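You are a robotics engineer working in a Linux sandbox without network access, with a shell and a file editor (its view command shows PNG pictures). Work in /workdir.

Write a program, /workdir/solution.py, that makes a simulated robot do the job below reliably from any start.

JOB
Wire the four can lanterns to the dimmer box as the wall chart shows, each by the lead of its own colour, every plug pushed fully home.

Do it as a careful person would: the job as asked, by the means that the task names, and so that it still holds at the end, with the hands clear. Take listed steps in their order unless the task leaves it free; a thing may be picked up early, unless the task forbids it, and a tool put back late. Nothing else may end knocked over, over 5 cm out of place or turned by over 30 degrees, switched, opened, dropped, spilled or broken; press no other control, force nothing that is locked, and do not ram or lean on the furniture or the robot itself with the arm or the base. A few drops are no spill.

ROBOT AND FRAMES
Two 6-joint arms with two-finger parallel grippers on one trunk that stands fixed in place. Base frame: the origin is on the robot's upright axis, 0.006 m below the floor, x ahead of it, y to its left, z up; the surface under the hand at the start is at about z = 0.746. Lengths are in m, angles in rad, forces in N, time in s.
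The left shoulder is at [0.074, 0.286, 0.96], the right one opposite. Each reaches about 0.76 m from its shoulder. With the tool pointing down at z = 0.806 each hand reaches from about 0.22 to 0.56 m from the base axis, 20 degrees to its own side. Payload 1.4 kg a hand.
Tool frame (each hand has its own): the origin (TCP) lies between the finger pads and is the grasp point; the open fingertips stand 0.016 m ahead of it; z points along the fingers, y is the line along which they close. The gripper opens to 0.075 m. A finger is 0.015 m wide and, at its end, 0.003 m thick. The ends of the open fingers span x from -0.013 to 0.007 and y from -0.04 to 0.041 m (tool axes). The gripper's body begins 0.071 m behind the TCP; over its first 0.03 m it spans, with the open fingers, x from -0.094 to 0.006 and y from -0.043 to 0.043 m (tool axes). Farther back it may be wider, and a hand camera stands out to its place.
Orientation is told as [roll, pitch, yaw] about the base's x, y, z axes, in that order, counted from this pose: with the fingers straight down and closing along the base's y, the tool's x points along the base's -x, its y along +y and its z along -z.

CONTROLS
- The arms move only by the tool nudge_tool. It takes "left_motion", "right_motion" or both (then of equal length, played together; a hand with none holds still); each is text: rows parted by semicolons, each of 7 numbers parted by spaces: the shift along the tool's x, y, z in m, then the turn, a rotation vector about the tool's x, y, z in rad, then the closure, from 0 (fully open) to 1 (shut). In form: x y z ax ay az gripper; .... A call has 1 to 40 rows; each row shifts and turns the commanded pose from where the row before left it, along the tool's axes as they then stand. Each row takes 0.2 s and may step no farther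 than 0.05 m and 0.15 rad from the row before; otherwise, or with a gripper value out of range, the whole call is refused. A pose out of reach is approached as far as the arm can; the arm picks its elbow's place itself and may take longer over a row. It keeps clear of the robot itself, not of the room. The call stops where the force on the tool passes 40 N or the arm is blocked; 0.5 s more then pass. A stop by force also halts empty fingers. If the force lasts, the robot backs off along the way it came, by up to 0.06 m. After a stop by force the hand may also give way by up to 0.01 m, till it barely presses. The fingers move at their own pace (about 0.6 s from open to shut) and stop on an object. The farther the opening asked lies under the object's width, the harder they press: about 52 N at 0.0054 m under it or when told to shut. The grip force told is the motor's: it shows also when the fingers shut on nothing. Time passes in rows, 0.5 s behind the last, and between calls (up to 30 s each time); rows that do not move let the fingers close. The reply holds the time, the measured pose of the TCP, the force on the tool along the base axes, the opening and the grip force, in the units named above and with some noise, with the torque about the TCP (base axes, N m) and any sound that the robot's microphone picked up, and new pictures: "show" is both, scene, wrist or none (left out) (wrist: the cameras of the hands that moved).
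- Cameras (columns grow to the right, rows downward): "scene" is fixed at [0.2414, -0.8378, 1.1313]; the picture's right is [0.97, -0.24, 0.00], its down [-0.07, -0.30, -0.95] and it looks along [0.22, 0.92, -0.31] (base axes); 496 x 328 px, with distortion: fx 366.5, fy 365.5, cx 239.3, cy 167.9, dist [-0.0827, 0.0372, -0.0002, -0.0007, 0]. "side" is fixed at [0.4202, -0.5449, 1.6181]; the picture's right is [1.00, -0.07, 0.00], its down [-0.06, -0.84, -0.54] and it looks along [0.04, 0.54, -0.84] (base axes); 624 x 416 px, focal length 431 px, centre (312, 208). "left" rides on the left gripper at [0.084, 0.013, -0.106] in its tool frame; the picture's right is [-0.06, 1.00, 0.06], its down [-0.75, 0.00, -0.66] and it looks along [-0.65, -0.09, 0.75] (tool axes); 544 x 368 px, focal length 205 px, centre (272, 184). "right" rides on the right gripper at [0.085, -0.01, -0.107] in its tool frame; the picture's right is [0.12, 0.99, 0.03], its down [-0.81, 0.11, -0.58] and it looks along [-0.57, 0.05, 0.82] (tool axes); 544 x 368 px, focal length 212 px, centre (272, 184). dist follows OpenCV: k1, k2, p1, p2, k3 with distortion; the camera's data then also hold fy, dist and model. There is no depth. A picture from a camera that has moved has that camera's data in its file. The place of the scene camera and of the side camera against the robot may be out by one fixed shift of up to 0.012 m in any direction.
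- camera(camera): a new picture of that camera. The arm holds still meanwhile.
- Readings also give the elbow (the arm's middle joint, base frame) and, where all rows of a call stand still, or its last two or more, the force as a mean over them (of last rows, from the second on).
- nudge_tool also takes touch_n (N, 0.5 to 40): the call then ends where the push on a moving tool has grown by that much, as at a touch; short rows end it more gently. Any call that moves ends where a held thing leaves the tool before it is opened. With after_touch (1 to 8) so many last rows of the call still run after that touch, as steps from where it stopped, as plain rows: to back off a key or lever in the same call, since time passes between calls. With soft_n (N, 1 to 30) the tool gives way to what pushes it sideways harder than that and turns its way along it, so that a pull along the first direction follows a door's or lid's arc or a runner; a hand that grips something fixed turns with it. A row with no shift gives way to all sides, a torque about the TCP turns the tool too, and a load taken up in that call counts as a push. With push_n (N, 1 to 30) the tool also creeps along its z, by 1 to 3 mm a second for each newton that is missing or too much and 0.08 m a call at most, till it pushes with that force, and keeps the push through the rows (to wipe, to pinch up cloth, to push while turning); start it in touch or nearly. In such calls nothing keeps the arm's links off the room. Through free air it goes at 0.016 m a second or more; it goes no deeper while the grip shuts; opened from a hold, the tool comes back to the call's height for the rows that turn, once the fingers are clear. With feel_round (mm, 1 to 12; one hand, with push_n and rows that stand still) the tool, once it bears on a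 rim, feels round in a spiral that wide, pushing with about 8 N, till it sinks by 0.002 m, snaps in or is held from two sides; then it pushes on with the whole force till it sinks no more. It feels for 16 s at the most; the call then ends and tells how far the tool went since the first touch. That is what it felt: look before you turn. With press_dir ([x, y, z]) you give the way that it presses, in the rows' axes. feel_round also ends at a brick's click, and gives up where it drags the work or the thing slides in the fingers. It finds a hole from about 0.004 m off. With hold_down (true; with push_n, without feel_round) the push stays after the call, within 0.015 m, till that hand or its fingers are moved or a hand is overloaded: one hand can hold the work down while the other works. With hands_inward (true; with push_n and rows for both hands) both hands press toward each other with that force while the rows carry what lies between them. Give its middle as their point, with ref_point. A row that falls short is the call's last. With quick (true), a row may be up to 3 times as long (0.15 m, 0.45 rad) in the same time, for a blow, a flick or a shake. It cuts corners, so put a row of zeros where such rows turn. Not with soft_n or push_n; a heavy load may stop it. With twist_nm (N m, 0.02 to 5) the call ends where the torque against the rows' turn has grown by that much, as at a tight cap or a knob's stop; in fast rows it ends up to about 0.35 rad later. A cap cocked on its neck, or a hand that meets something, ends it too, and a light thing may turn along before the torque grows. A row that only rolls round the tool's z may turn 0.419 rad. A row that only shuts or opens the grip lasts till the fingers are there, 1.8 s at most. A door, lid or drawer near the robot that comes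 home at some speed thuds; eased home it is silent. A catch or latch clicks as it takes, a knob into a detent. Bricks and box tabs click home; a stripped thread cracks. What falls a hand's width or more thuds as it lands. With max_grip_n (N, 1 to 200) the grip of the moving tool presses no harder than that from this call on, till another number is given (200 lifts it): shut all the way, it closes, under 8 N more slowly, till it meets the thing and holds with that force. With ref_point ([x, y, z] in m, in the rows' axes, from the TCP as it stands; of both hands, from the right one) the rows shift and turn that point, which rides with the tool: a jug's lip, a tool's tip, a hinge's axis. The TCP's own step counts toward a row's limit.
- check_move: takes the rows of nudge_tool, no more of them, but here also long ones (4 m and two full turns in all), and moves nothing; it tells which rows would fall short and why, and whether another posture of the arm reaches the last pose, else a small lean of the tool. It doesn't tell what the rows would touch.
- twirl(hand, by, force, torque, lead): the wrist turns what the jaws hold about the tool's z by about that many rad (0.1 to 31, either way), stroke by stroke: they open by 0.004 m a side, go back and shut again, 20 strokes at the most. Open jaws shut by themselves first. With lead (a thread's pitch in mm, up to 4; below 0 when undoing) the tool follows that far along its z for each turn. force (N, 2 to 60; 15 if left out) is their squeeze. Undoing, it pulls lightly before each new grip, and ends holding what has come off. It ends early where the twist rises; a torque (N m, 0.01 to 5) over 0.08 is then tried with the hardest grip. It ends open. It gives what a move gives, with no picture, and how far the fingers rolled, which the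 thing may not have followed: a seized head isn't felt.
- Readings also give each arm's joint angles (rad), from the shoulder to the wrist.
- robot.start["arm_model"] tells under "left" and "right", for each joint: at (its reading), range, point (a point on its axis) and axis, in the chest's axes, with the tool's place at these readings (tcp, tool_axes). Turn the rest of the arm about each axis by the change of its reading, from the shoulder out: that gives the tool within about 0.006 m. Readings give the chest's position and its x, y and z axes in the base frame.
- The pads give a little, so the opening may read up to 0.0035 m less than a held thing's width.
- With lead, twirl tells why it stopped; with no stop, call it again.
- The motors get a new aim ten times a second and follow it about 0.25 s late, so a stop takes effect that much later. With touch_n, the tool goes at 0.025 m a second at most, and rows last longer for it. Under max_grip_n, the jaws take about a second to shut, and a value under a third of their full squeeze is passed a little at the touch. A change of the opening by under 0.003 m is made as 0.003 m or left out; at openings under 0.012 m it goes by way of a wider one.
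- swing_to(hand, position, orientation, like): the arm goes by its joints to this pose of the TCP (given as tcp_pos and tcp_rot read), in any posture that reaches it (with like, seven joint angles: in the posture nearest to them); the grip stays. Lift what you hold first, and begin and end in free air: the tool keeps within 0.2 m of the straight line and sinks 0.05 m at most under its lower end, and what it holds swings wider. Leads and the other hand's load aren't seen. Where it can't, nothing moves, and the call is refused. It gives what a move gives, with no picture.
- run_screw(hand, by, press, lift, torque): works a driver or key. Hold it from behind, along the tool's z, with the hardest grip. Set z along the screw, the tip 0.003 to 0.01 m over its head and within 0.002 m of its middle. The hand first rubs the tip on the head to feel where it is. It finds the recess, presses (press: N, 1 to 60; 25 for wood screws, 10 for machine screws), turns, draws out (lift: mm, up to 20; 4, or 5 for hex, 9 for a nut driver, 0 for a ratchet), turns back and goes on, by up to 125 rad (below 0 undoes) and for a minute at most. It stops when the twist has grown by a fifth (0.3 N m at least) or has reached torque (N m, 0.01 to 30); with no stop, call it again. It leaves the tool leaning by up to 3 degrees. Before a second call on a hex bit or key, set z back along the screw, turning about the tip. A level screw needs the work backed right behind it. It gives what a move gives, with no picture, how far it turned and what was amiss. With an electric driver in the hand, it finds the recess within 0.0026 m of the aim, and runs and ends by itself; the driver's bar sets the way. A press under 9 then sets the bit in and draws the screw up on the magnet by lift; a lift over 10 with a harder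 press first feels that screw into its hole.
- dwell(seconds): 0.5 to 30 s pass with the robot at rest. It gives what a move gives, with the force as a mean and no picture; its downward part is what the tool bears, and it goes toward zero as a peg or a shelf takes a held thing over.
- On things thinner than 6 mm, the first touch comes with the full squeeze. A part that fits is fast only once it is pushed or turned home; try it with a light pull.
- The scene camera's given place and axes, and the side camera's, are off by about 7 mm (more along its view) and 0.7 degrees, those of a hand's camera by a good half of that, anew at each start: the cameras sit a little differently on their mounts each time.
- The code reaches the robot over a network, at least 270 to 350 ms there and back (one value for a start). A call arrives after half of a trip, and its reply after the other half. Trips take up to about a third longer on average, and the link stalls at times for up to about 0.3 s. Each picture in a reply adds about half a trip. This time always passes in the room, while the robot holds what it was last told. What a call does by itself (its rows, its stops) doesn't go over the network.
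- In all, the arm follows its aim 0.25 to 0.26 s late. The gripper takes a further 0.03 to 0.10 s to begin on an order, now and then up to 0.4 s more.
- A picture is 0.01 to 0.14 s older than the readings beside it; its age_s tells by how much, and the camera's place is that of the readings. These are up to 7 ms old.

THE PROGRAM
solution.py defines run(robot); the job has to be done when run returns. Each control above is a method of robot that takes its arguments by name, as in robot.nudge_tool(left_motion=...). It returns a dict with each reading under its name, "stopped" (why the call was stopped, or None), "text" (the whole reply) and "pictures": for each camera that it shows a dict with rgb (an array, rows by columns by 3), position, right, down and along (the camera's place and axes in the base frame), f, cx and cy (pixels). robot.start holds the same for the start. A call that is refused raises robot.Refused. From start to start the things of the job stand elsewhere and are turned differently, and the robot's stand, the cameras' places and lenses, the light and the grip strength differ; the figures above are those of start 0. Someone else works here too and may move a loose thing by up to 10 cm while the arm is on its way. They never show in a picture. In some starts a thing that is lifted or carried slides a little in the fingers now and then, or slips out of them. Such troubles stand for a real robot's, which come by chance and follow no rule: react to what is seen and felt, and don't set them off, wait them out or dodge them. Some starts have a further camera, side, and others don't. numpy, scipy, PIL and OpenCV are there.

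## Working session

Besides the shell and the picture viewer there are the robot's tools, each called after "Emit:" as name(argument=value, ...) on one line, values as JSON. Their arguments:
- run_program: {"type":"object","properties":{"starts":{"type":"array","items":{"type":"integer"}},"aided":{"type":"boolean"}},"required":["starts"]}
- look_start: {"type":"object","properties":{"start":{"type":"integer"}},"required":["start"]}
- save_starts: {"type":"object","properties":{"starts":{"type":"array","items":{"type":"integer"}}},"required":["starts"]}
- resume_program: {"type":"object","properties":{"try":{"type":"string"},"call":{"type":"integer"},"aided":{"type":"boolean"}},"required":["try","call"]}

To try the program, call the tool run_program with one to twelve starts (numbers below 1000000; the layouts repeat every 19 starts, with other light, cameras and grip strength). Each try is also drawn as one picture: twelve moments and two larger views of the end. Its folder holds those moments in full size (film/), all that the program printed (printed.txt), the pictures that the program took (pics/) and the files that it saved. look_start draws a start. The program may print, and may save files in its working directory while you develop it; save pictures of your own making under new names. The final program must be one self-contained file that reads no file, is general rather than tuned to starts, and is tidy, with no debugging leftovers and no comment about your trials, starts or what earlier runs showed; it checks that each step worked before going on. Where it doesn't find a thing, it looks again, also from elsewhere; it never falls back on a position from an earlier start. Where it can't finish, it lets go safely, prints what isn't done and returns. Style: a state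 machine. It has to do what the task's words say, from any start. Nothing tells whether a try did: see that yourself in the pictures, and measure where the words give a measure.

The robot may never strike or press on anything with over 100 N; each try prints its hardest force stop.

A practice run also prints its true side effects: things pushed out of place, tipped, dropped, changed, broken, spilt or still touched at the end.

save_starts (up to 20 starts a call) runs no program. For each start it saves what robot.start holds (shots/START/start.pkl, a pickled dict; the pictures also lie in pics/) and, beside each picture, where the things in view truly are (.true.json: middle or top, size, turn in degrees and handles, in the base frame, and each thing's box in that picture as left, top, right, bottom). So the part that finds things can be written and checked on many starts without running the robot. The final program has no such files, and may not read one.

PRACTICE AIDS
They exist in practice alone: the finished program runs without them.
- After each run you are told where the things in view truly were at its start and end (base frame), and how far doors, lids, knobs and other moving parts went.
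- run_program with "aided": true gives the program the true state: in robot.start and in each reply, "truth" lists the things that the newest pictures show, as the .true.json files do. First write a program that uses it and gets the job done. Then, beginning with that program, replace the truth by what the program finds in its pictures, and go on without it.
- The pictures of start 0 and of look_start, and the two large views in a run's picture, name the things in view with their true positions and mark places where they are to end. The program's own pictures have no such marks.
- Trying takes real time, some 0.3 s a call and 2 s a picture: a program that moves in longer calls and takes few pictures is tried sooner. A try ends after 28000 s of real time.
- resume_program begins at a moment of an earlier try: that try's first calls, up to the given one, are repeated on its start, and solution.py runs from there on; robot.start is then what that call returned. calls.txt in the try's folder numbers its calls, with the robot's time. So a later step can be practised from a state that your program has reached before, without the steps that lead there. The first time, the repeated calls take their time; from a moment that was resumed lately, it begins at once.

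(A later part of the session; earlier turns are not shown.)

```bash
cd /workdir && cat src/p6_planner.py
```

```text
# ---------------------------------------------------------------- free ways for the arms


class Router:
    """Finds ways for the arms that touch nothing."""

    def __init__(self, scene):
        self.scene = scene

    def slack(self, hand, q):
        return slack_of(q - self.scene.offsets[hand])

    def room(self, hand, q, opening, things, load=None, floor=-1.0):
        """How far the arm and its load keep from the things, a floor, the trunk and the other arm's rest."""
        room = 2 * (self.slack(hand, q) - 0.035)
        reached = room > 0
        if reached.any():
            q = q[reached]
            *hulls, forearm = arm_hulls(hand, q, opening, self.scene.mounts[hand])
            tool, read = forward(hand, q), forward(hand, q - self.scene.offsets[hand])
            points = np.concatenate(hulls + ([] if load is None else [apply(tool, load)]), 1)
            x, y, z = np.moveaxis(apply(read @ np.linalg.inv(tool), points), -1, 0)
            stand = corner_distance(x - 0.165, z - np.where(abs(y) < 0.19, 0.9, 1.0))
            gaps = [2 * stand, SIDE[hand] * y + 0.29, points[..., 2] - self.scene.table - floor]
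            points = np.concatenate([points, forearm], 1)
            low, high = points.min((0, 1)) - 0.14, points.max((0, 1)) + 0.14
            gaps += [one.distance(points) for one in things if ((low < one.place) & (one.place < high))[:2].all()]
            room[reached] = np.min([room[reached], *(gap.min(1) for gap in gaps)], 0)
        return room

    def ways_out(self, hand, q, room, wanted):
        """Joint angles in free air that a short, straight move reaches."""
        pose = forward(hand, q)
        backs = [0 * X] + [far * way for far in (0.04, 0.1, 0.17) for way in (unit(np.cross(Z, pose[:3, 1])), -X)]
        shifts = [back + up * Z for back in backs for up in (0, 0.025, 0.06, 0.11, 0.16, 0.22)]
        ends = inverse(hand, shift(shifts + [-0.04 * Z, 0.04 * X, 0.04 * X + 0.06 * Z]) @ pose)
        least = min(room(q[None], floor=-0.02)[0] - 0.001, wanted - 0.008)
        return [end for end in ends[room(ends) > wanted] if room(between(q, end, 0.01), floor=-0.02).min() > least]

    def route(self, hand, start, goal, opening, things, load=None, floor=0.025, tether=None):
        """Waypoints to the goal: out of the start, across, and in. A load stays low and near its tether."""
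        def room(q, floor=floor):
            return self.room(hand, q, opening, things, load, floor)

        def cost(waypoints):
            path = np.array([start, *waypoints, goal])
            places = place_of(forward(hand, path))
            strain = 0 if tether is None else (length(places - tether) - 0.4).clip(0).sum()
            return (length(np.diff(path, axis=0) * LEVERS).sum() + 20 * strain
                    + (load is not None) * 3 * places[:, 2].max())

        places = np.array(list(itertools.product((0.32, 0.42), np.arange(-0.3, 0.31, 0.15), (0.08, 0.24))))
        headings = np.arctan2(places[:, 1] - 0.3 * SIDE[hand], places[:, 0])
        vias, rooms = inverse(hand, tool_pose(places + self.scene.table * Z, headings, 0.7)), {}
        for wanted in (0.016, 0.008, 0.002):
            outs, ins = (self.ways_out(hand, q, room, wanted) for q in (start, goal))
            routes = [*itertools.product(outs, ins), *itertools.product(outs[::3], vias[room(vias) > wanted], ins[::3])]
            for waypoints in sorted(routes, key=cost):
                for a, b in itertools.pairwise(waypoints):
                    leg = a.tobytes() + b.tobytes()
                    if leg not in rooms:
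                        rooms[leg] = room(between(a, b, 0.015)).min()
                    if rooms[leg] < wanted - 0.002:
                        break
                else:
                    return [*waypoints, goal]
        raise Setback(f"there is no free way for the {hand} arm")


# ---------------------------------------------------------------- planning

PLUG_LEANS = np.array([0.78, 0.7, 0.86])  # leans at which the gripper clears the cans and its camera the table
# How the fingers may come down on a thing: their opening, and how far they are swivelled and tilted against it.
SQUARE = [(0.032, 0, 0), (0.021, 0, 0), (0.021, 0, 0.3), (0.021, 0, -0.3)]
ASKEW = [(0.034, swivel, 0) for swivel in (0.25, -0.25, 0.42, -0.42)]
ROLLS = np.array([0, 0.25, -0.25, 0.5, -0.5, 0.75, -0.75])
APPROACH = ((-0.03, 0.048), (-0.016, 0.02), (-0.005, 0.007))  # the pin's tip ahead of and above the socket's mouth
TWIST = 0.15
HOVER = 0.055  # how high the hand stays over what it takes or lays
RELEASE = 0.022  # the opening at which it lets a plug go
LIFT = 0.035  # how high it lifts a lantern
CAN_APPROACH, BOX_APPROACH = shift(-0.075 * Z), shift((-0.025, 0, 0.02))
FINGERTIPS = 0.015 * Z
LEAD_SPAN = 0.355  # how far a lead reaches between its bends behind the two plugs


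@dataclass
class Errand:
    """Taking a thing with a grip, the tool's pose in the thing's axes, and bringing it to a goal or a socket."""
    hand: str
    thing: Thing
    grip: np.ndarray
    opening: float
    cost: float
    goal: np.ndarray = None
    socket: Socket = None
    roll: float = 0.0
    skew: np.ndarray = None  # how the shutting fingers turn the thing


def cheapest(errands):
    return min((one for one in errands if one and np.isfinite(one.cost)), key=lambda one: one.cost, default=None)


def dearer(errand, by, **changes):
    return errand and replace(errand, cost=errand.cost + by, **changes)


def crowding(room, wanted):
    """A cost that grows as the room shrinks below what is wanted."""
    return np.clip(1 - room / wanted, 0, None) ** 2


def raised(heights, poses):
    return shift(np.outer(heights, Z))[:, None] @ poses


def plug_grip(lean, heading=0.0):
    return tool_pose(-0.003 * X, heading, lean) @ shift(-0.012 * Z)


def plug_before(mouth, scale, ahead, above=0.0, roll=0.0):
    """The pose of a plug whose tip is so far ahead of and above a socket's mouth."""
    lift, advance = np.multiply.outer(above, Z), np.multiply.outer(ahead - Plug.TIP * scale, X)
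    return shift(lift) @ mouth @ turn("x", roll) @ shift(advance)


class Planner(Router):
    """Chooses what to do next."""

    ANY_GRIPS = plug_grip(np.array([0.5, 0.2, 0.78, -0.1, -0.35])[:, None], np.array([0, np.pi])).reshape(-1, 4, 4)

    def __init__(self, scene):
        super().__init__(scene)
        self.failures, self.lanes, self.hindrances, self.spans, self.havens = Counter(), {}, {}, {}, []
        self.used = None  # two corners of the part of the table that was in use at first

    def next_errand(self):
        feet = np.vstack([apply(one.pose, one.footprint()) for one in self.scene.obstacles()])
        self.used = self.used or (feet.min(0), feet.max(0))
        self.havens = self.scene.havens() if self.failures["box"] < 3 else []
        return (self.rearranging() or cheapest(map(self.shoving, self.havens))
                or cheapest(map(self.pressing, self.scene.shallow)) or self.forwarding())

    def delay(self, end):
        """How well a loose end can wait: short leads come first, those that are begun, and ends before the box."""
        scene = self.scene
        before_box = crowding(length(end.place - apply(scene.box.pose, -0.1 * X)), 0.25)
        return 2 * scene.span(end.colour) - 0.6 * (len(scene.sockets_for(end)) == 1) - 1.5 * before_box

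    def forwarding(self):
        """The cheapest errand that brings a loose end to its socket, or to where it can be taken for that."""
        scene, best = self.scene, None
        for way, ends, extra in ((self.plugging, scene.plugs, 0), (self.staging, scene.plugs, 1.0),
                                 (self.dragging, scene.loose_ends(), 1.8)):
            for end in sorted(ends, key=self.delay):
                if not best or best.cost > self.delay(end) + 1.3 * extra:
                    best = cheapest([best, dearer(way(end), self.delay(end) + extra)])
        return best

    # -- plugs

    def lead_room(self, colour, poses, opening):
        """How far the other leads keep from where the fingers close."""
        x, y, _ = np.moveaxis(abs(apply(np.linalg.inv(poses), self.scene.other_leads(colour))), -1, 0)
        return corner_distance(x - 0.013, y - opening / 2).min(-1)

    def grasps(self, thing, grips, angles):
        """The ways in which a hand can take a plug or a lead from the table with one of these grips."""
        found = []
        for hand, (opening, swivel, tilt) in itertools.product(HANDS, angles):
            skew = turn("z", swivel) @ turn("x", tilt)
            free = self.lead_room(thing.colour, thing.pose @ turn("z", swivel), opening)
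            if free < -0.002:
                continue
            q = inverse(hand, raised((0, 0.025, HOVER), thing.pose @ skew @ grips))
            room = self.room(hand, q, opening, self.scene.obstacles(thing)).min(0)
            cost = (crowding(room, 0.008) + 0.4 * crowding(self.slack(hand, q).min(0), 0.2) + crowding(free, 0.008)
                    + 0.1 * (opening < 0.03) + 2.5 * swivel ** 2 + abs(tilt) + self.failures[thing.whereabouts, hand])
            found += [Errand(hand, thing, grips[i], opening, cost[i] + 0.03 * i, skew=skew)
                      for i in np.flatnonzero(room > 0.002)]
        return sorted(found, key=lambda errand: errand.cost)

    def entering(self, mouth, hand, grip):
        """For each roll, the joint angles with which this grip brings a plug home, and how awkward they are."""
        stops = [(*stop, 0) for stop in APPROACH] + [(-0.002, 0.03, 0), (Plug.PIN, 0, TWIST), (Plug.PIN, 0, -TWIST)]
        q = inverse(hand, np.array([plug_before(mouth, self.scene.scale, ahead, above, ROLLS + twist) @ grip
                                    for ahead, above, twist in stops]))
        pushing = q[-2:] + yielding(hand, q[-2:], 16 * (mouth[:3, 0] - Z), apply(np.linalg.inv(grip), Plug.TIP * X))
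        cost = 0.5 * crowding(self.slack(hand, q).min(0), 0.4) + 0.6 * ROLLS ** 2
        return q, np.where(self.slack(hand, pushing).min(0) > 0.03, cost, np.inf)

    def entry(self, socket, hand, grip, plug=None):
        """The cost of bringing a plug home with this grip, and the best roll for it."""
        q, cost = self.entering(self.scene.socket_pose(socket), hand, grip)
        room = self.room(hand, q, RELEASE, self.scene.obstacles(socket, plug), floor=0).min(0)
        cost = np.where(room > 0.003, cost + crowding(room, 0.012), np.inf)
        return cost.min() + self.failures[socket, hand], ROLLS[cost.argmin()]

    def drawback(self, plug, socket):
        """The cost of using this plug for this socket: passing its other end, or laying its lead over loose plugs."""
        scene, lead = self.scene, self.scene.lead_from(plug)
        onward = place_of(scene.socket_pose(socket.mate) - scene.socket_pose(socket))
        crossed = len(scene.sockets_for(plug)) == 2 and (lead[-1] - lead[0]) @ onward < 0
        home = scene.plug_in(socket)
        curve = np.vstack([home.place, scene.drape(plug, home.pose)])
        gaps = [length((curve - one.place)[:, :2]).min() for one in scene.plugs if one.colour != plug.colour]
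        return 1.5 * crossed + 3.5 * crowding(np.array(gaps), 0.07).sum()

    def looping(self, end, poses):
        """The cost of a last plug that points away from its socket's side: turning it there would loop its lead."""
        socket, *others = self.scene.sockets_for(end)
        mouth, first = (self.scene.socket_pose(one) for one in (socket, socket.mate))
        side = 0 if others else np.sign(place_of(mouth - first)[1])
        return 2 * (side * (heading_of(poses) - heading_of(mouth)) < -0.5)

    def plugging(self, plug):
        """The errand that takes this plug straight to one of its sockets."""
        grasps = self.grasps(plug, plug_grip(PLUG_LEANS), SQUARE + ASKEW)
        grasps, errands = {(one.hand, one.grip.tobytes()): one for one in grasps[::-1]}.values(), []
        for socket in self.scene.sockets_for(plug):
            extra = self.drawback(plug, socket) + length(plug.place - place_of(self.scene.socket_pose(socket)))
            for errand in grasps:
                cost, roll = self.entry(socket, errand.hand, errand.grip, plug)
                errands.append(dearer(errand, cost + extra, socket=socket, roll=roll))
        return dearer(cheapest(errands), self.looping(plug, plug.pose))

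    def pressing(self, socket):
        """The errand that takes a plug that sits short of home, to push it on."""
        errands = []
        for hand, grip in itertools.product(HANDS, plug_grip(PLUG_LEANS)):
            cost, roll = self.entry(socket, hand, grip)
            plug = self.scene.plug_in(socket)
            plug.pose = plug.known @ turn("x", roll) @ shift(-self.scene.shallow[socket] * X)
            errands.append(Errand(hand, plug, grip, RELEASE, cost, socket=socket, roll=roll))
        return cheapest(one for one in errands if self.failures[socket, one.hand] < 1.5)

    def table_places(self):
        height = self.scene.table + Plug.REST
        return np.array(list(itertools.product(np.arange(0.24, 0.52, 0.02), np.arange(-0.44, 0.45, 0.02), [height])))

    def prospects(self, end):
        """For each hand, the least cost of bringing a loose end home once it is in that hand."""
        return [min(min(self.entry(socket, hand, grip, end)[0] for grip in plug_grip(PLUG_LEANS))
                    + self.drawback(end, socket) for socket in self.scene.sockets_for(end)) for hand in HANDS]

    def onward(self, end, poses, prospects):
        """The cost of taking a plug to one of its sockets if it lay at about one of these poses."""
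        best = np.inf
        for hand, prospect in zip(HANDS, prospects):
            q = inverse(hand, poses @ plug_grip(PLUG_LEANS[0]))
            room = self.room(hand, q, 0.032, self.scene.obstacles(end))
            cost = prospect + crowding(room, 0.04) + 0.7 * crowding(self.slack(hand, q), 0.6)
            best = np.minimum(best, np.where(room > 0.006, cost, np.inf))
        return best + self.looping(end, poses) + 1.5 * crowding(self.lead_room(end.colour, poses, 0.032), 0.025)

    def berths(self, plug):
        """Poses on the table in which the springy lead would let this plug lie, and their costs."""
        lead, places = self.scene.lead_from(plug), self.table_places()
        root, behind = (lead[:int(far / LEAD_STEP)][-1] for far in (0.13, 0.19))
        chord, tangent = ((way[..., :2] @ (1, 1j)) for way in (places - root, root - behind + 0.001 * plug.pose[:3, 0]))
        bend = np.angle(chord / tangent)
        goals = level(places, np.angle(chord) + 0.4 * bend)
        strain = (8 * (length(plug.place - root) - abs(chord)).clip(0) + 0.3 * bend ** 2
                  + 10 * (length(places - lead[-1]) - self.reach(plug.colour)).clip(0))
        far = length(places - plug.place)
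        onward = self.onward(plug, goals @ turn("z", -0.3 * bend), self.prospects(plug))
        return goals, far + crowding(far, 0.04) + strain + onward

    def reach(self, colour):
        """How far a plug can be taken from the other end of its lead."""
        return 0.6 if sum(plug.colour == colour for plug in self.scene.plugs) == 2 else 0.39 * self.scene.scale

    def carrying(self, grasps, goals, costs):
        """The cheapest errand that takes a thing by one of these grasps to one of these goals."""
        order, best = np.argsort(costs)[:np.isfinite(costs).sum()], None
        for first, errand in itertools.product(range(0, min(len(order), 300), 50), grasps):
            some = order[first:first + 50]
            if not best or best.cost > errand.cost + costs[some[0]]:
                q = inverse(errand.hand, raised((0, HOVER), goals[some] @ errand.grip))
                free = some[self.room(errand.hand, q, 0.032, self.scene.obstacles(errand.thing)).min(0) > 0.012]
                best = cheapest([best, *(dearer(errand, costs[i], goal=goals[i], socket=None) for i in free[:1])])
        return best

    def staging(self, plug):
        """The errand that lays a plug where a hand can take it for one of its sockets."""
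        grasps = self.grasps(plug, self.ANY_GRIPS, SQUARE + ASKEW[2:])
        return self.carrying(grasps, *self.berths(plug)) if grasps else None

    def dragging(self, end):
        """The errand that takes a lead near a loose end and draws that end, tail first, into the open."""
        scene, places, prospects, best = self.scene, self.table_places(), self.prospects(end), None
        handy = isinstance(end, Plug) and any(one.cost < 0.9 for one in self.grasps(end, self.ANY_GRIPS, SQUARE))
        if np.isinf(prospects).all() or handy and self.staging(end):
            return None
        pull = places - end.place
        goals = level(places, np.arctan2(-pull[:, 1], -pull[:, 0]))
        for piece, along in scene.pieces(end):
            if best and best.cost < 6 * along:
                break
            grasps = [dearer(one, 2 * lean_of(one.grip) ** 2)
                      for one in self.grasps(piece, self.ANY_GRIPS, SQUARE[:2]) if one.cost < 1.2]
            if grasps:
                trail = along + Plug.TAIL
                costs = (6 * along + 10 * (piece.place[2] - scene.table) + 3 * abs(length(pull) - trail - 0.08)
                         + 0.5 * self.onward(end, goals @ shift(trail * X), prospects).clip(0, 4)
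                         + 0.3 * wrap(heading_of(goals) - piece.heading) ** 2
                         + 20 * (length(places - scene.lead_from(end)[-1]) + trail - self.reach(end.colour)).clip(0))
                costs[length(pull) <= trail + 0.04] = np.inf
                best = cheapest([best, self.carrying(grasps, goals, costs)])
        return best

    # -- the box and the lanterns

    def shoving(self, haven):
        """The errand that pushes the box back with the tips of the open fingers."""
        box, errands = self.scene.box, []
        for hand, lean in itertools.product(HANDS, (0.88, 0.8)):
            grip = tool_pose(np.array([-0.048, 0, 0.062]) * box.scale, 0.0, lean) @ shift(-FINGERTIPS)
            q = inverse(hand, np.array([box.pose @ BOX_APPROACH, haven.pose @ shift((0.01, 0, 0.035))]) @ grip)
            room = self.room(hand, q, WIDEST, self.scene.obstacles(box), floor=0).min()
            cost = crowding(room, 0.012) + crowding(self.slack(hand, q).min(), 0.5) - lean if room > 0.002 else np.inf
            errands.append(Errand(hand, box, grip, WIDEST, cost, haven.pose))
        return cheapest(errands)

    def lane(self, mouth):
        """For each hand and roll, the points that the arm takes up before a socket, and how awkward that is."""
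        if mouth.tobytes() not in self.lanes:
            points, costs, scene = [], [], self.scene
            plugs = [scene.plug_in(one) for one in SOCKETS if one.on_box and (scene.socket_pose(one) != mouth).any()]
            for hand in HANDS:
                q, cost = self.entering(mouth, hand, plug_grip(PLUG_LEANS[0]))
                q = q[[0, -2, -1]].swapaxes(0, 1)
                hulls = arm_hulls(hand, np.nan_to_num(q), RELEASE, scene.mounts[hand])
                points.append(np.concatenate(hulls, 2).reshape(len(ROLLS), -1, 3))
                room = np.minimum(self.room(hand, q, RELEASE, []) - 0.02, self.room(hand, q, RELEASE, plugs) - 0.004)
                costs.append(np.where(room.min(1) > 0, cost, np.inf))
            usable = np.isfinite(np.concatenate(costs))
            self.lanes[mouth.tobytes()] = np.float32(np.concatenate(points)[usable]), np.concatenate(costs)[usable]
        return self.lanes[mouth.tobytes()]

    def blockage(self, mouth, things):
        points, costs = self.lane(mouth)
        for thing in things:
            key = mouth.tobytes() + thing.pose.tobytes()
            if key not in self.hindrances:
                room = thing.distance(points).min(1) if length(thing.place - place_of(mouth)) < 0.3 else 1.0
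                self.hindrances[key] = np.where(room > 0.006, 2 * crowding(room, 0.02), 4.5 - 10 * room)
            costs = costs + self.hindrances[key]
        return costs.min(initial=8)

    def trouble(self, scene):
        """How badly the things stand: sockets that no hand gets at, leads too short or pinned, no room for the box."""
        things, leads = {*scene.standing, *self.havens}, scene.other_leads(None)
        blocked = sum(self.blockage(scene.socket_pose(socket),
                                    [one for one in things if one.colour != scene.holder(socket).colour])
                      for socket in scene.pending if socket.on_box or socket.colour in scene.lanterns)
        short = sum(60 * max(0, scene.span(colour) - self.spans[colour]) for colour in scene.lanterns)
        pinning = sum(one.distance(leads).min() < -0.005 for one in scene.lanterns.values())
        behind = sum(haven.distance(apply(one.pose, one.footprint())).min() < 0.003
                     for haven in self.havens for one in scene.lanterns.values())
        return blocked + short + 3 * pinning + 4 * behind

    def stands(self, lantern):
        """Free poses for a lantern within the part of the table that is in use, and their costs, cheapest first."""
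        scene = self.scene
        steps = np.array([0, 0.015, 0.03, 0.045, 0.07, 0.1, 0.13, 0.16, 0.19, 0.22, 0.26, 0.3])
        moves = np.array(list(itertools.product(*[np.union1d(steps, -steps)] * 2, np.arange(-4, 5) * 0.42)))
        far, turned = length(moves[:, :2]), abs(moves[:, 2])
        poses = level(lantern.place * (1, 1, 0) + moves * (1, 1, 0) + scene.table * Z, lantern.heading + moves[:, 2])
        feet = apply(poses, lantern.footprint())
        free = ((feet > self.used[0] - (0, 0.02, 1)) & (feet < self.used[1] + (0.005, 0.02, 1))).all((1, 2))
        for other in scene.obstacles(lantern) + self.havens:
            free &= other.distance(feet).min(1) > 0.018
        leads = scene.other_leads(None)
        lying = leads[(leads[:, 2] < scene.table + 0.015) | (lantern.distance(leads) > 0.06)]
        free &= abs(apply(np.linalg.inv(poses), lying)[..., :2]).max(2).min(1) > Lantern.BASE[0] * scene.scale + 0.011
        costs = 0.8 + 4 * far + 0.3 * turned + 0.4 * ((far > 0.046) | (turned > 0.45)) + self.failures[lantern.colour]
        return sorted(zip(costs[free], poses[free]), key=lambda one: one[0])

    def lifting(self, lantern, goal):
        """The errand that takes a lantern round its can, just under the rim, and sets it on a goal."""
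        grips = tool_pose((Lantern.HEIGHT * lantern.scale - 0.025) * Z, np.radians(np.arange(-180, 180, 15))[:, None],
                          np.array([0.8, 0.55, 1.0, 1.15])).reshape(-1, 4, 4)
        poses = np.array([pose for end in (lantern.pose, goal)
                          for pose in (end @ grips @ CAN_APPROACH, *raised((0, LIFT), end @ grips))])
        errands = []
        for hand in HANDS:
            q = inverse(hand, poses)
            room = self.room(hand, q, WIDEST, self.scene.obstacles(lantern)).min(0)
            slack = self.slack(hand, np.vstack([q, q + yielding(hand, q, Lantern.WEIGHT * Z)])).min(0)
            cost = np.where((room > 0.008) & (slack > 0.05), crowding(room, 0.03) + crowding(slack, 0.6), np.inf)
            cost += 0.3 * abs(lean_of(grips) - 0.8)
            errands.append(Errand(hand, lantern, grips[cost.argmin()], WIDEST, 0.4 * cost.min(), goal))
        return cheapest(errands)

    def rearranging(self):
        """The errand that sets a lantern aside, if that takes more trouble away than it makes."""
        scene, best = self.scene, None
        self.lanes, self.hindrances = {}, {}
        self.spans = {colour: max(LEAD_SPAN * scene.scale, 0 if scene.sockets_for(lantern) else scene.span(colour))
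                      for colour, lantern in scene.lanterns.items()}
        least = self.trouble(scene)
        for colour, lantern in scene.lanterns.items():
            rest = self.trouble(scene.with_lantern(colour, None))
            for cost, pose in self.stands(lantern) if rest + 0.8 < least else ():
                if rest + cost > least:
                    break
                cost += self.trouble(scene.with_lantern(colour, pose))
                errand = dearer(self.lifting(lantern, pose), cost) if cost < least else None
                if errand and errand.cost < least:
                    best, least = errand, errand.cost
        return best
```

```bash
cd /workdir && sed -n 230,483p src/p4_scene.py
```

```text
    def refine(self, views, things, reaches, **options):
        """Looks for the things' edges and marks ever more narrowly, fits them, and tells what was seen."""
        for reach in reaches:
            sightings = self.sightings(views, things, reach)
            if not sightings:
                break
            self.adjust(sightings, **options)
        return sightings

    def spot_lantern(self, colour, views):
        """The sightings of a can that stands where the most views show one of this colour."""
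        middle = np.mean(Lantern.PAINT) * Z
        spots = [(view, place - 0.024 * unit((view.eye - place) * (1, 1, 0)), pixel, area) for view in views
                 for place, pixel, area in view.blobs(view.masks[colour], self.table + middle[2], 0.012)
                 if 0.0016 < area < 0.01 and (Plan.LOW < place[:2]).all() and (place[:2] < Plan.HIGH).all()]
        if not spots:
            return []
        groups = [[other for other in spots if length(other[1] - spot[1]) < 0.07] for spot in spots]
        group = max(groups, key=lambda some: sum(spot[3] for spot in some))
        place = np.average([spot[1] for spot in group], 0, [spot[3] ** 3 for spot in group]) - middle
        can = Can(colour, shift(place), self.scale)
        return [Sighting.of_points(view, can, [middle + 0.024 * unit((view.eye - place) * (1, 1, 0))], [pixel], 2.5)
                for view, _, pixel, _ in group]

    def faced(self, lantern, views, trust):
        """A lantern's pose, turned so that its base's edges and its socket's ring or plug agree with the views."""
        headings = np.radians(np.arange(-180, 180, 2.0))
        frames = level(lantern.place, headings) @ np.diag([self.scale] * 3 + [1])
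        points, normals = block_edges(np.array([0.04, 0.04, 0.0285]))
        edges = apply(frames, points + 0.0315 * Z)
        alongs = np.cross(normals[:, 0], normals[:, 1]) @ frames[:, :3, :3].transpose(0, 2, 1)
        circle = np.array([(0, np.cos(a), np.sin(a)) for a in np.arange(12) * np.pi / 6])
        rings = apply(frames, Lantern.RING.middle + np.vstack([circle * r for r in (0.002, 0.009, 0.0165)]))
        plugs = apply(frames, Lantern.RING.middle - 0.014 * X + CORNERS * (0.008, 0.003, 0.003))
        ring_score, edge_score, edge_count = trust * np.cos(headings - lantern.heading), 0, 10
        for view in views:
            shown = ~(self.hidden(view, lantern) | widen(view.cover(lantern.hulls()[1:]), 1))
            clear, light = shown & ~widen(view.coloured, 2), np.log(view.grey + 10)
            pixels = view.project(rings)
            hole, ring, face = sample(light, pixels).reshape(-1, 3, 12).transpose(1, 0, 2)
            contrast = np.minimum(np.percentile(ring - face, 30, axis=1), 2 * (ring - hole).mean(1))
            facing = -(unit(view.eye - rings[:, 0]) * frames[:, :3, 0]).sum(1)
            uncovered = sample(clear, pixels).mean(1) > 0.85
            ring_score += uncovered * (facing - 0.25).clip(0) * (contrast - 0.08).clip(-0.08)
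            if Socket(lantern.colour, False) in self.rolls:
                plugged = sample(shown & view.masks[lantern.colour], view.project(plugs)).mean(1)
                ring_score += 0.3 * (facing > 0) * plugged ** 2
            pixels = view.project(edges)
            across = unit(view.project(edges + alongs * 0.001) - pixels)[..., ::-1] * (1.5, -1.5)
            eyes = apply(np.linalg.inv(frames), view.eye)[:, None] - points - 0.0315 * Z
            seen = np.einsum("jkl,ijl->ijk", normals, eyes).max(2) > 0
            seen &= (sample(clear, pixels) > 0.9) & view.inside(pixels)
            steps = abs(sample(light, pixels + across) - sample(light, pixels - across))
            edge_score += (seen * steps.clip(0, 0.3)).sum(1)
            edge_count += seen.sum(1)
        edge_score /= edge_count
        return level(lantern.place, headings[np.argmax(ring_score + edge_score / (edge_score.max() + 1e-6))])

    def spot_box(self, views):
        """The box's pose, found by the row of digits on its top; None if they are not seen."""
        plan = Plan(0.002)
        ink = [1 - view.grey / (ndimage.grey_closing(view.grey, 9) + 1) for view in views]
        hiddens = [view.robot_mask() | widen(view.coloured, 3) for view in views]
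        picture = plan.blend(views, [one[..., None] for one in ink], hiddens, self.table + Box.HEIGHT * self.scale)
        picture = picture[..., 0].astype(np.float32)
        spots, best, pose = (plan.spots[:81, :81] - plan.spots[40, 40]) / self.scale, 0.4, None
        shade = np.prod([digit_print(n, ((2.5 - n) * Box.PITCH - spots[..., 1]) / 0.0238, spots[..., 0] / 0.0238)
                         for n in STROKES], 0)
        strip = (abs(spots[..., 0]) < 0.02) & (abs(spots[..., 1]) < 0.075)
        print_ = ndimage.gaussian_filter(1 - shade, 0.8)
        print_ = unit(((print_ - print_[strip].mean()) * strip).ravel()).reshape(strip.shape)
        for heading in np.radians(np.arange(-111, 112, 3)):
            pixels = (apply(turn("z", -heading), spots * self.scale) / plan.cell + 40)[..., 1::-1]
            turned, flat = sample(print_, pixels), sample(strip, pixels)
            match, mean, power = (cv2.filter2D(image, -1, kernel) for image, kernel in
                                  ((picture, turned), (picture, flat), (picture ** 2, flat)))
            likeness = match / np.sqrt((power - mean ** 2 / flat.sum()).clip(0) + 0.5)
            if likeness.max() > best:
                best, place = likeness.max(), plan.spots.reshape(-1, 3)[likeness.argmax()] + self.table * Z
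                pose = level(place, heading) @ shift(0.0289 * self.scale * X)
        return pose

    def spot_plugs(self, views):
        """Finds the plugs that lie on the table."""
        plan = Plan(0.001)
        images = [np.dstack([view.masks[colour] for colour in COLOURS]) for view in views]
        coloured = [one.hulls()[-1] for one in (*self.lanterns.values(), *map(self.plug_in, self.seated))]
        hiddens = [self.hidden(view) | widen(view.cover(coloured), 4) for view in views]
        maps = plan.blend(views, images, hiddens, self.table + Plug.REST)
        maps /= 1 - 0.8 * (maps.sum(2, keepdims=True) - maps)
        inner = [(x, y, 0) for x in np.linspace(-0.01, 0.01, 5) for y in (-0.0035, 0, 0.0035)]
        outer = [(x, y, 0) for x in np.linspace(-0.022, 0.014, 7) for y in (-0.011, 0.011)]
        tail = np.outer(np.linspace(-0.018, -0.03, 5), X)
        tries = level(np.array(list(itertools.product(*[np.arange(-3, 4) * 0.0015] * 2, [0])))[:, None],
                      np.radians(np.arange(0, 360, 6))).reshape(-1, 4, 4)
        self.plugs = []
        for colour, grid in zip(COLOURS, np.moveaxis(maps, 2, 0)):
            grid = np.ascontiguousarray(grid, np.float32)
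            mass, found = cv2.GaussianBlur(grid, (0, 0), 6), []
            for place in plan.spots[(mass > 0.42) & (mass == ndimage.maximum_filter(mass, 25))]:
                poses = shift(place + (self.table + Plug.REST) * Z) @ tries
                body, beside, behind, ahead = (plan.read(grid, apply(poses, part)).mean(1)
                                               for part in (inner, outer, tail, -tail))
                scores = body - 0.6 * beside + 0.3 * (behind - ahead)
                found.append((scores.max(), Plug(colour, poses[scores.argmax()], self.scale)))
            found.sort(key=lambda one: -one[0])
            loose = sum(socket.colour == colour for socket in self.pending)
            self.plugs += [plug for score, plug in found[:loose] if score > 0.7]
        self.refine(views, self.standing + self.plugs, (0.005, 0.003))
        for plug in self.plugs:
            if sum(plug.sense(view, self.hidden(view, plug)) for view in views + self.close_ups) < Plug.REVERSED:
                plug.pose = plug.pose @ turn("z", np.pi)

    def trace_leads(self, views):
        """Follows each lead from plug to plug, or as far as it is seen, along where the views agree on it."""
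        plan, heights = Plan(0.003), np.arange(0.002, 0.08, 0.006)
        spots, total, weights = np.float32(plan.spots + np.outer(self.table + heights, Z)[:, None, None]), 6, 2
        for view in views:
            traces, pixels = np.dstack(list(view.traces())), view.project(spots)
            cans = widen(view.cover(one.hulls()[1] for one in self.lanterns.values()), 4)
            gaps = ndimage.distance_transform_edt(~traces | cans[..., None], (1, 1, 9))
            gaps = np.minimum(gaps, np.where(self.hidden(view) | traces.any(2), 3, 5)[..., None])
            weight = sample(~view.robot_mask(), pixels)[..., None] / length(spots - view.eye)[..., None] ** 2
            total, weights = total + sample(gaps, pixels) * weight, weights + weight
        covered = np.min([one.distance(spots[0]) for one in self.standing], 0) < 0
        self.leads = {}
        for colour, misfit in zip(COLOURS, np.moveaxis(total / weights, 3, 0) + 4 * heights[:, None, None]):
            ends = [plug.end for plug in self.plugs_of(colour)]
            if not ends:
                continue
            handled = any(socket.colour == colour for socket in self.rolls)
            costs, before = plan.ways_from(1 + misfit.min(0) ** 2 + 2 * handled * covered, ends[0])
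            seen = (misfit.min(0) < 1.3).ravel() * (length(spots[0] - ends[0]).ravel() - 0.06 * costs.clip(0, 99))
            cells = [plan.cell_of(ends[1]) if ends[1:] else seen.argmax()]
            while before[cells[-1]] >= 0:
                cells.append(before[cells[-1]])
            levels = ndimage.median_filter(misfit.argmin(0).ravel()[cells], 9)
            way = ndimage.gaussian_filter1d(spots.reshape(len(heights), -1, 3)[levels, cells][::-1], 2, axis=0)
            along = np.cumsum(length(np.diff(way[:, :2], axis=0, prepend=way[:1, :2])))
            self.leads[colour] = np.transpose([np.interp(np.arange(0, along[-1] + LEAD_STEP, LEAD_STEP), along, part)
                                               for part in way.T])

    def survey(self, views):
        """Calibrates the arms and finds everything from scratch. Tells whether all that stands was found."""
        for view in views:
            self.set_camera(view)
        for _ in range(2):
            sightings = [self.spot_lantern(colour, views) for colour in COLOURS]
            if not all(sightings):
                return False
            self.adjust(sum(sightings, []), calibrate=True, rounds=8)
        self.lanterns = {some[0].thing.colour: some[0].thing for some in sightings}
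        self.refine(views, self.lanterns.values(), (0.012, 0.006), calibrate=True)
        pose = self.spot_box(views)
        if pose is None:
            return False
        self.box = Box("box", pose, self.scale)
        for colour, can in self.lanterns.items():
            self.lanterns[colour] = Lantern(colour, self.faced(can, views, 0.02), self.scale)
        self.refine(views, self.standing, (0.006,), calibrate=True)
        self.spot_plugs(views)
        return self.box.confirmed(self.refine(views, self.standing + self.plugs, (0.006, 0.004), calibrate=True))

    def track(self, views, loose, reaches=(0.01, 0.004), **options):
        """Fits new views to what stands, letting the loose things shift a little, and tells what was seen."""
        for thing in self.standing:
            thing.expect(NEARBY if thing in loose else UNMOVED)
        return self.refine(views, self.standing, reaches, **options)

    def follow_plug(self, view, plug):
        """Fits a plug to a close view of it. Tells whether it is seen there."""
        shifts = np.array(list(itertools.product(*[np.arange(-8, 9) * 0.0025] * 2, [0])))
        body = apply(shift(shifts) @ plug.frame, np.vstack([CORNERS * Plug.HALF * part for part in (0.3, 0.75)]))
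        fill = sample(view.masks[plug.colour] & ~self.hidden(view), view.project(body)).mean(1)
        if plug in self.plugs:
            plug.pose = shift(shifts[np.argmax(fill - 2 * np.sqrt(length(shifts)))]) @ plug.pose
        plug.expect(NEARBY)
        self.close_ups.append(view)
        sightings = self.refine([view], [*self.standing, plug], (0.008, 0.004, 0.002))
        return len(plug.agreed(sightings)) >= 6 and not plug.missing(sightings, 0, 0.4)

    def support(self, views, thing, pose):
        """How well the views agree with a thing and its plugs if it is fitted from this pose on, and where it ends."""
        thing.pose = pose
        for _ in range(2):
            self.track(views, [thing])
        parts = [thing, *(self.plug_in(socket) for socket in self.rolls if self.holder(socket) is thing)]
        sightings = self.sightings(views, parts, 0.004)
        return sum(len(part.agreed(sightings)) for part in parts) - sum(s.missed for s in sightings) / 2, thing.pose

    def other_pose(self, views, thing, lost):
        """Where a thing that is lost may stand instead, and which way a lantern may face."""
        if thing is self.box:
            return self.spot_box(views) if lost else None
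        for found in self.spot_lantern(thing.colour, views)[:1] if lost else ():
            self.refine(views, [found.thing], (0.02, 0.012, 0.006), play=0.002)
            thing = Can(thing.colour, level(found.thing.place, thing.heading), self.scale)
        return self.faced(thing, views, 0.1)

    def update(self, views):
        """Follows what stands in new views, finding it anew if need be. Tells whether all is seen where it was."""
        before = np.array([thing.pose for thing in self.standing])
        sightings = self.track(views, self.standing)
        lost = [thing for thing in self.standing if not thing.confirmed(sightings)]
        for thing, known in zip(self.standing, before):
            other = self.other_pose(views, thing, thing in lost)
            others = [other] if other is not None and apart(other, thing.pose, 0.01, 0.15) else []
            if others or apart(known, thing.pose, 0.003, 0.04):
                fits = [self.support(views, thing, pose) for pose in (thing.pose, *others)]
                _, thing.pose = max(fits, key=lambda fit: fit[0])
        return not (lost or apart(before, [thing.pose for thing in self.standing], 0.015, 0.12).any())

    def gaps(self, views):
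        """How far each plug that was put into a socket stands out from home; infinite where it is gone."""
        plugs = {socket: self.plug_in(socket) for socket in self.rolls}
        sightings = self.refine(views, [*self.standing, *plugs.values()], (0.007, 0.003))
        return {socket: np.inf if plug.missing(sightings, 13, 0.3)
                else -apply(np.linalg.inv(self.plug_in(socket).pose), plug.place)[0] for socket, plug in plugs.items()}

    def held_plug(self, view, colour, expected):
        """How much higher and more pitched than expected the held plug is; None if it is not there."""
        frame = view.tool @ expected
        eye = apply(np.linalg.inv(frame), view.eye)
        heights = np.arange(-0.03, 0.03, 0.0002)
        rises, pitches = np.mgrid[-0.008:0.008:0.0002, -0.4:0.4:0.01]
        poses = shift(rises[..., None] * Z) @ turn("y", pitches)
        corners = apply(poses, list(itertools.product((-1, 1), [0], (-1, 1))) * Plug.HALF * self.scale) - eye
        outline = eye[2] - eye[0] * corners[..., 2] / corners[..., 0]
        score = -0.4 * np.log1p((pitches / 0.05) ** 2) - 0.2 * np.log1p((rises / 0.002) ** 2)
        can = view.cover(self.lanterns[colour].hulls()[1:])
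        for side, edge, half, share in ((1, outline.max(-1), 0.003, 50), (-1, outline.min(-1), 0.005, 75)):
            columns = np.linspace(-half, half, 11) + side * Plug.HALF[0] * eye[1] / abs(eye[0])
            pixels = view.project(apply(frame, heights[:, None, None] * Z + columns[:, None] * Y))
            light = np.log(sample(view.image, pixels) + 12)
            tinge = np.tanh(sample(view.tinge(colour), pixels).clip(0) / 0.15)
            sharp = length(np.roll(light, 2, 0) - np.roll(light, -2, 0))
            ending = np.roll(tinge, 9 * side, 0) - np.roll(tinge, -9 * side, 0)
            evidence = sharp / (ndimage.maximum_filter(sharp, (13, 1)) + 0.06) * (0.8 + 1.2 * ending)
            evidence[sample(can, pixels) > 0] = 1.3
            score += np.interp(edge, heights, np.percentile(evidence, share, axis=1))
        best = np.unravel_index(score.argmax(), score.shape)
        tail = apply(frame @ poses[best], CORNERS * (0.003, 0.002, 0.002) - 0.017 * X)
        there = sample((view.tinge(colour) > 0.7 * HUES[colour][2]) | view.coloured, view.project(tail)).mean() > 0.6
        return (rises[best], pitches[best]) if there else None

    def socket_seen(self, view, socket, before):
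        """The shift of a socket's mouth from where its holder's model has it; the one before if it is covered."""
        holder, pose = self.holder(socket), self.socket_pose(socket)
        mark = holder.marks(self.chart[socket.colour])[0]
        pixel, likeness = view.find_mark(mark, holder.frame, 0.003, self.hidden(view, holder) | widen(view.coloured, 1))
        if likeness < 0.72:
            return before
        ray = view.rays(pixel)
        return view.eye + ray * ((place_of(pose) - view.eye) @ pose[:3, 0]) / (ray @ pose[:3, 0]) - place_of(pose)
```

```bash
cd /workdir && sed -n 1,230p src/p4_scene.py
```

```text
# ---------------------------------------------------------------- the scene, as the pictures tell it


class Plan:
    """A grid over the table top, seen from above."""

    LOW, HIGH = np.array([0.15, -0.62]), np.array([0.78, 0.62])

    def __init__(self, cell):
        x, y = np.mgrid[self.LOW[0]:self.HIGH[0]:cell, self.LOW[1]:self.HIGH[1]:cell]
        self.cell, self.spots = cell, np.dstack([x, y, 0 * x])

    def read(self, grid, points):
        return sample(grid, ((points[..., :2] - self.LOW) / self.cell)[..., ::-1])

    def cell_of(self, point):
        return length(self.spots - point).argmin()

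    def ways_from(self, costs, point):
        """The least cost of getting from a point to each cell, and the cell before it on that way."""
        cells, flat = np.arange(costs.size).reshape(costs.shape)[1:-1, 1:-1].ravel(), costs.ravel()
        steps = np.array([(0, 1), (1, -1), (1, 0), (1, 1)])
        here, there = np.broadcast_arrays(cells[:, None], cells[:, None] + steps @ (costs.shape[1], 1))
        tolls = (flat[here] + flat[there]) / 2 * length(steps) * self.cell
        graph = sparse.csr_matrix((tolls.ravel(), (here.ravel(), there.ravel())), (costs.size, costs.size))
        return sparse.csgraph.dijkstra(graph, directed=False, indices=self.cell_of(point), return_predecessors=True)

    def blend(self, views, images, hiddens, height):
        """The images laid on a level plane, each counting the more the nearer and steeper it looks."""
        spots, total, weights = (self.spots + height * Z).astype(np.float32), 0, 0.02
        for view, image, hidden in zip(views, images, hiddens):
            pixels, above = view.project(spots), max(view.eye[2] - height, 0)
            weight = sample(~hidden, pixels) * (0.1 * above / length(spots - view.eye) ** 3) ** 1.5
            total, weights = total + sample(image, pixels) * weight[..., None], weights + weight[..., None]
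        return total / weights


class Socket(NamedTuple):
    colour: str
    on_box: bool

    @property
    def mate(self):
        """The socket for the other end of the same lead."""
        return Socket(self.colour, not self.on_box)


SOCKETS = [Socket(colour, on_box) for colour in COLOURS for on_box in (False, True)]
LEAD_LENGTH, LEAD_STEP = 0.415, 0.004


class Scene:
    """Where everything is, and how each arm's readings differ from the truth."""

    def __init__(self, table):
        self.table, self.scale, self.chart = table, 1.0, {}
        self.rolls = {}  # the sockets that have been given their plugs, and how each plug was rolled
        self.seated = []  # those that still hold them
        self.snapped = set()  # those in which they were heard to snap in
        self.shallow = {}  # those whose plugs are not home, and by how much
        self.offsets = {hand: np.zeros(6) for hand in HANDS}
        self.skews = {hand: np.zeros(3) for hand in HANDS}
        self.mounts, self.lanterns, self.box, self.plugs = {}, {}, None, []
        self.leads = {}  # points along each lead, from one plug to the other
        self.close_ups = []  # near views of plugs, since which nothing has been moved

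    @property
    def standing(self):
        return [*([self.box] if self.box else []), *self.lanterns.values()]

    @property
    def pending(self):
        return [socket for socket in SOCKETS if socket not in self.seated]

    def sockets_for(self, thing):
        return [socket for socket in self.pending if socket.colour == thing.colour]

    def holder(self, socket):
        return self.box if socket.on_box else self.lanterns[socket.colour]

    def socket_pose(self, socket):
        return self.holder(socket).socket(self.chart[socket.colour])

    def plug_in(self, socket):
        """The plug as it sits in this socket when it is home."""
        pose = self.socket_pose(socket) @ shift((Plug.PIN - Plug.TIP) * self.scale * X)
        plug = Plug(socket.colour, pose @ turn("x", wrap(4 * self.rolls.get(socket, 0)) / 4), self.scale)
        plug.known, plug.leeway = pose, NEARBY
        plug.rest, plug.up = plug.place[2] - self.table, plug.pose[:3, 2]
        return plug

    def obstacles(self, *without):
        """Everything on the table, but for these things and the plugs in these sockets."""
        seated = [self.plug_in(one) for one in self.seated if one not in without and self.holder(one) not in without]
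        return [thing for thing in self.standing + self.plugs + seated if thing not in without]

    def with_lantern(self, colour, pose):
        """The scene as it would be with a lantern elsewhere, or without it."""
        other = copy.copy(self)
        other.lanterns = {key: one for key, one in self.lanterns.items() if key != colour}
        if pose is not None:
            other.lanterns[colour] = Lantern(colour, pose, self.scale)
        return other

    def span(self, colour):
        """How far a lead must reach from socket to socket, passing in front of what stands between them."""
        ends = np.array([apply(self.socket_pose(Socket(colour, end)), -0.05 * X)[:2] for end in (False, True)])
        right, left = ends[np.argsort(ends[:, 1])]
        feet = np.vstack([apply(one.pose, one.footprint(0.004))[:, :2] for one in self.standing])
        front = np.interp(feet[:, 1], (right[1], left[1]), (right[0], left[0]), -1, -1)
        hull = cv2.convexHull(np.float32([*ends, *feet[feet[:, 0] < front]]))
        return cv2.arcLength(hull, True) - length(left - right)

    def havens(self):
        """Where the box's top must go for its feet to be off the leads under it; nothing if it is clear of them."""
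        depth, width = np.multiply(Box.SOLIDS[0][:2], self.scale)
        x, y, _ = apply(np.linalg.inv(self.box.pose), self.other_leads(None)).T
        deep = (x + depth)[(abs(y) < width + 0.002) & (x < depth)].max(initial=0)
        return [] if deep < 0.004 or self.rolls else [Box("box", self.box.pose @ shift((deep + 0.032) * X), self.scale)]

    def plugs_of(self, colour):
        return [one for one in self.obstacles() if isinstance(one, Plug) and one.colour == colour]

    def lead_from(self, thing):
        """The points of a thing's lead, beginning at its own end."""
        lead = self.leads[thing.colour]
        return min(lead, lead[::-1], key=lambda points: length(points[0] - thing.end))

    def other_leads(self, colour):
        return np.vstack([9 * X] + [lead for other, lead in self.leads.items() if other != colour])

    def loose_ends(self):
        """The loose plugs, and the last piece that is seen of each lead whose second plug was not found."""
        return self.plugs + [Piece(colour, shift(lead[-1]), self.scale, lead[-1])
                             for colour, lead in self.leads.items() if len(self.plugs_of(colour)) < 2
                             and any(socket.colour == colour and socket not in self.rolls for socket in SOCKETS)]

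    def pieces(self, end):
        """Pieces of a lead, ever farther from one of its ends and pointing to it, and how far along each is."""
        lead = self.lead_from(end)
        for i in range(5, len(lead) - 25, 3):
            place, (x, y, _) = np.maximum(lead[i], (-1, -1, self.table + Piece.REST)), lead[i - 2] - lead[i + 2]
            yield Piece(end.colour, level(place, np.arctan2(y, x)), self.scale, lead[0]), i * LEAD_STEP

    def drape(self, plug, pose):
        """How a lead would about lie if this plug of it were brought to a pose."""
        lead = self.lead_from(plug)
        start, ways = apply(pose, -Plug.TAIL * X), np.array([-pose[:3, 0], unit(lead[-8:][0] - lead[-1])])
        t = np.linspace(0, 1, int(LEAD_LENGTH / LEAD_STEP))[:, None]
        for first, second in np.arange(0.05, 0.35, 0.02)[:, None, None] * ways:
            curve = start + (lead[-1] - start) * t * t * (3 - 2 * t) + 3 * t * (1 - t) * ((1 - t) * first + t * second)
            if length(np.diff(curve, axis=0)).sum() > LEAD_LENGTH * self.scale:
                break
        return curve

    def set_camera(self, view):
        view.mount = spin(self.skews[view.hand], 0.014 * Z) @ self.mounts[view.hand]
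        view.tool, view.pivots, view.axes = chain(view.hand, view.joints + self.offsets[view.hand] + view.play)
        view.pose = view.tool @ view.mount
        return view

    def hidden(self, view, thing=None):
        """The pixels in which the thing, or else the table, is covered by the hand, by what stands or by a lead."""
        nearer, covered = self.standing, view.robot_mask()
        if isinstance(thing, Plug):
            sight = np.linspace(view.eye, thing.place, 60)[:-3]
            nearer = [other for other in nearer if other.distance(sight).min() < 0.01]
            covered |= view.coloured & ~widen(view.masks[thing.colour], 1)
        elif thing:
            far = length(thing.place - view.eye)
            nearer = [one for one in nearer if one.colour != thing.colour and length(one.place - view.eye) < far]
        return covered | widen(view.cover(hull for other in nearer for hull in other.hulls()), 1)

    def adjust(self, sightings, calibrate=False, play=0.004, rounds=4):
        """Fits the things, and if asked the arms, the table and the scale too, to the sightings."""
        views, things = [list(dict.fromkeys(part)) for part in zip(*[(s.view, s.thing) for s in sightings])]
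        blocks, size = {}, 0
        for key, count in [(key, 6) for key in views + things] + [(hand, 9) for hand in HANDS] + [("room", 2)]:
            blocks[key], size = slice(size, size + count), size + count
        free = size if calibrate else size - 20
        for _ in range(rounds):
            rows, errors = [], []

            def expect(key, error, noise):
                rows.append(np.zeros((len(error), size)))
                rows[-1][:, blocks[key]] = np.diag(1 / np.broadcast_to(noise, len(error)))
                errors.append(np.divide(error, noise))

            for s in sightings:
                world, error = apply(s.thing.frame, s.points), s.errors()
                depth, across = s.view.depth(world)[:, None], s.normals @ s.view.pose[:3, :2].T
                aside = (across * (world - s.view.eye)).sum(1, keepdims=True)
                pull = s.view.focal / depth * (across - aside / depth * s.view.pose[:3, 2])
                joints = -np.einsum("ijk,ik->ij", np.cross(s.view.axes, world[:, None] - s.view.pivots), pull)
                skew = -np.cross(world - apply(s.view.tool, 0.014 * Z), pull) @ s.view.tool[:3, :3]
                row = np.zeros((len(error), size))
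                row[:, blocks[s.thing]] = np.hstack([pull, np.cross(world - s.thing.place, pull)])
                row[:, blocks[s.view]] = joints
                row[:, blocks[s.view.hand]] = np.hstack([joints, skew])
                row[:, -1] = (pull * (world - s.thing.place)).sum(1)
                weight = 1 / np.hypot(s.noise, error / 2)
                rows.append(row * weight[:, None])
                errors.append(error * weight)
            for thing in things:
                expect(thing, *thing.doubt(self.table))
                rows[-1][2, -2] = -1 / thing.GIVE[0]
            for view in views:
                expect(view, -view.play, play)
            for hand in HANDS:
                expect(hand, -np.r_[self.offsets[hand], self.skews[hand]], np.repeat([0.015, 0.035, 0.006], 3))
            expect("room", [0, 1 - self.scale], [0.01, 0.03])

            step = np.zeros(size)
            matrix = np.vstack(rows)[:, :free]
            step[:free] = np.linalg.solve(matrix.T @ matrix, matrix.T @ np.concatenate(errors))
            self.table, self.scale = self.table + step[-2], self.scale + step[-1]
            for hand in HANDS:
                self.offsets[hand] += step[blocks[hand]][:6]
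                self.skews[hand] += step[blocks[hand]][6:]
            for thing in things:
                move = step[blocks[thing]]
                thing.pose, thing.scale = shift(move[:3]) @ spin(move[3:], thing.place) @ thing.pose, self.scale
            for view in views:
                view.play += step[blocks[view]]
                self.set_camera(view)

    def sightings(self, views, things, reach):
        return [s for view in views for thing in things for s in thing.sightings(view, reach, self.hidden(view, thing))]

    def refine(self, views, things, reaches, **options):
```

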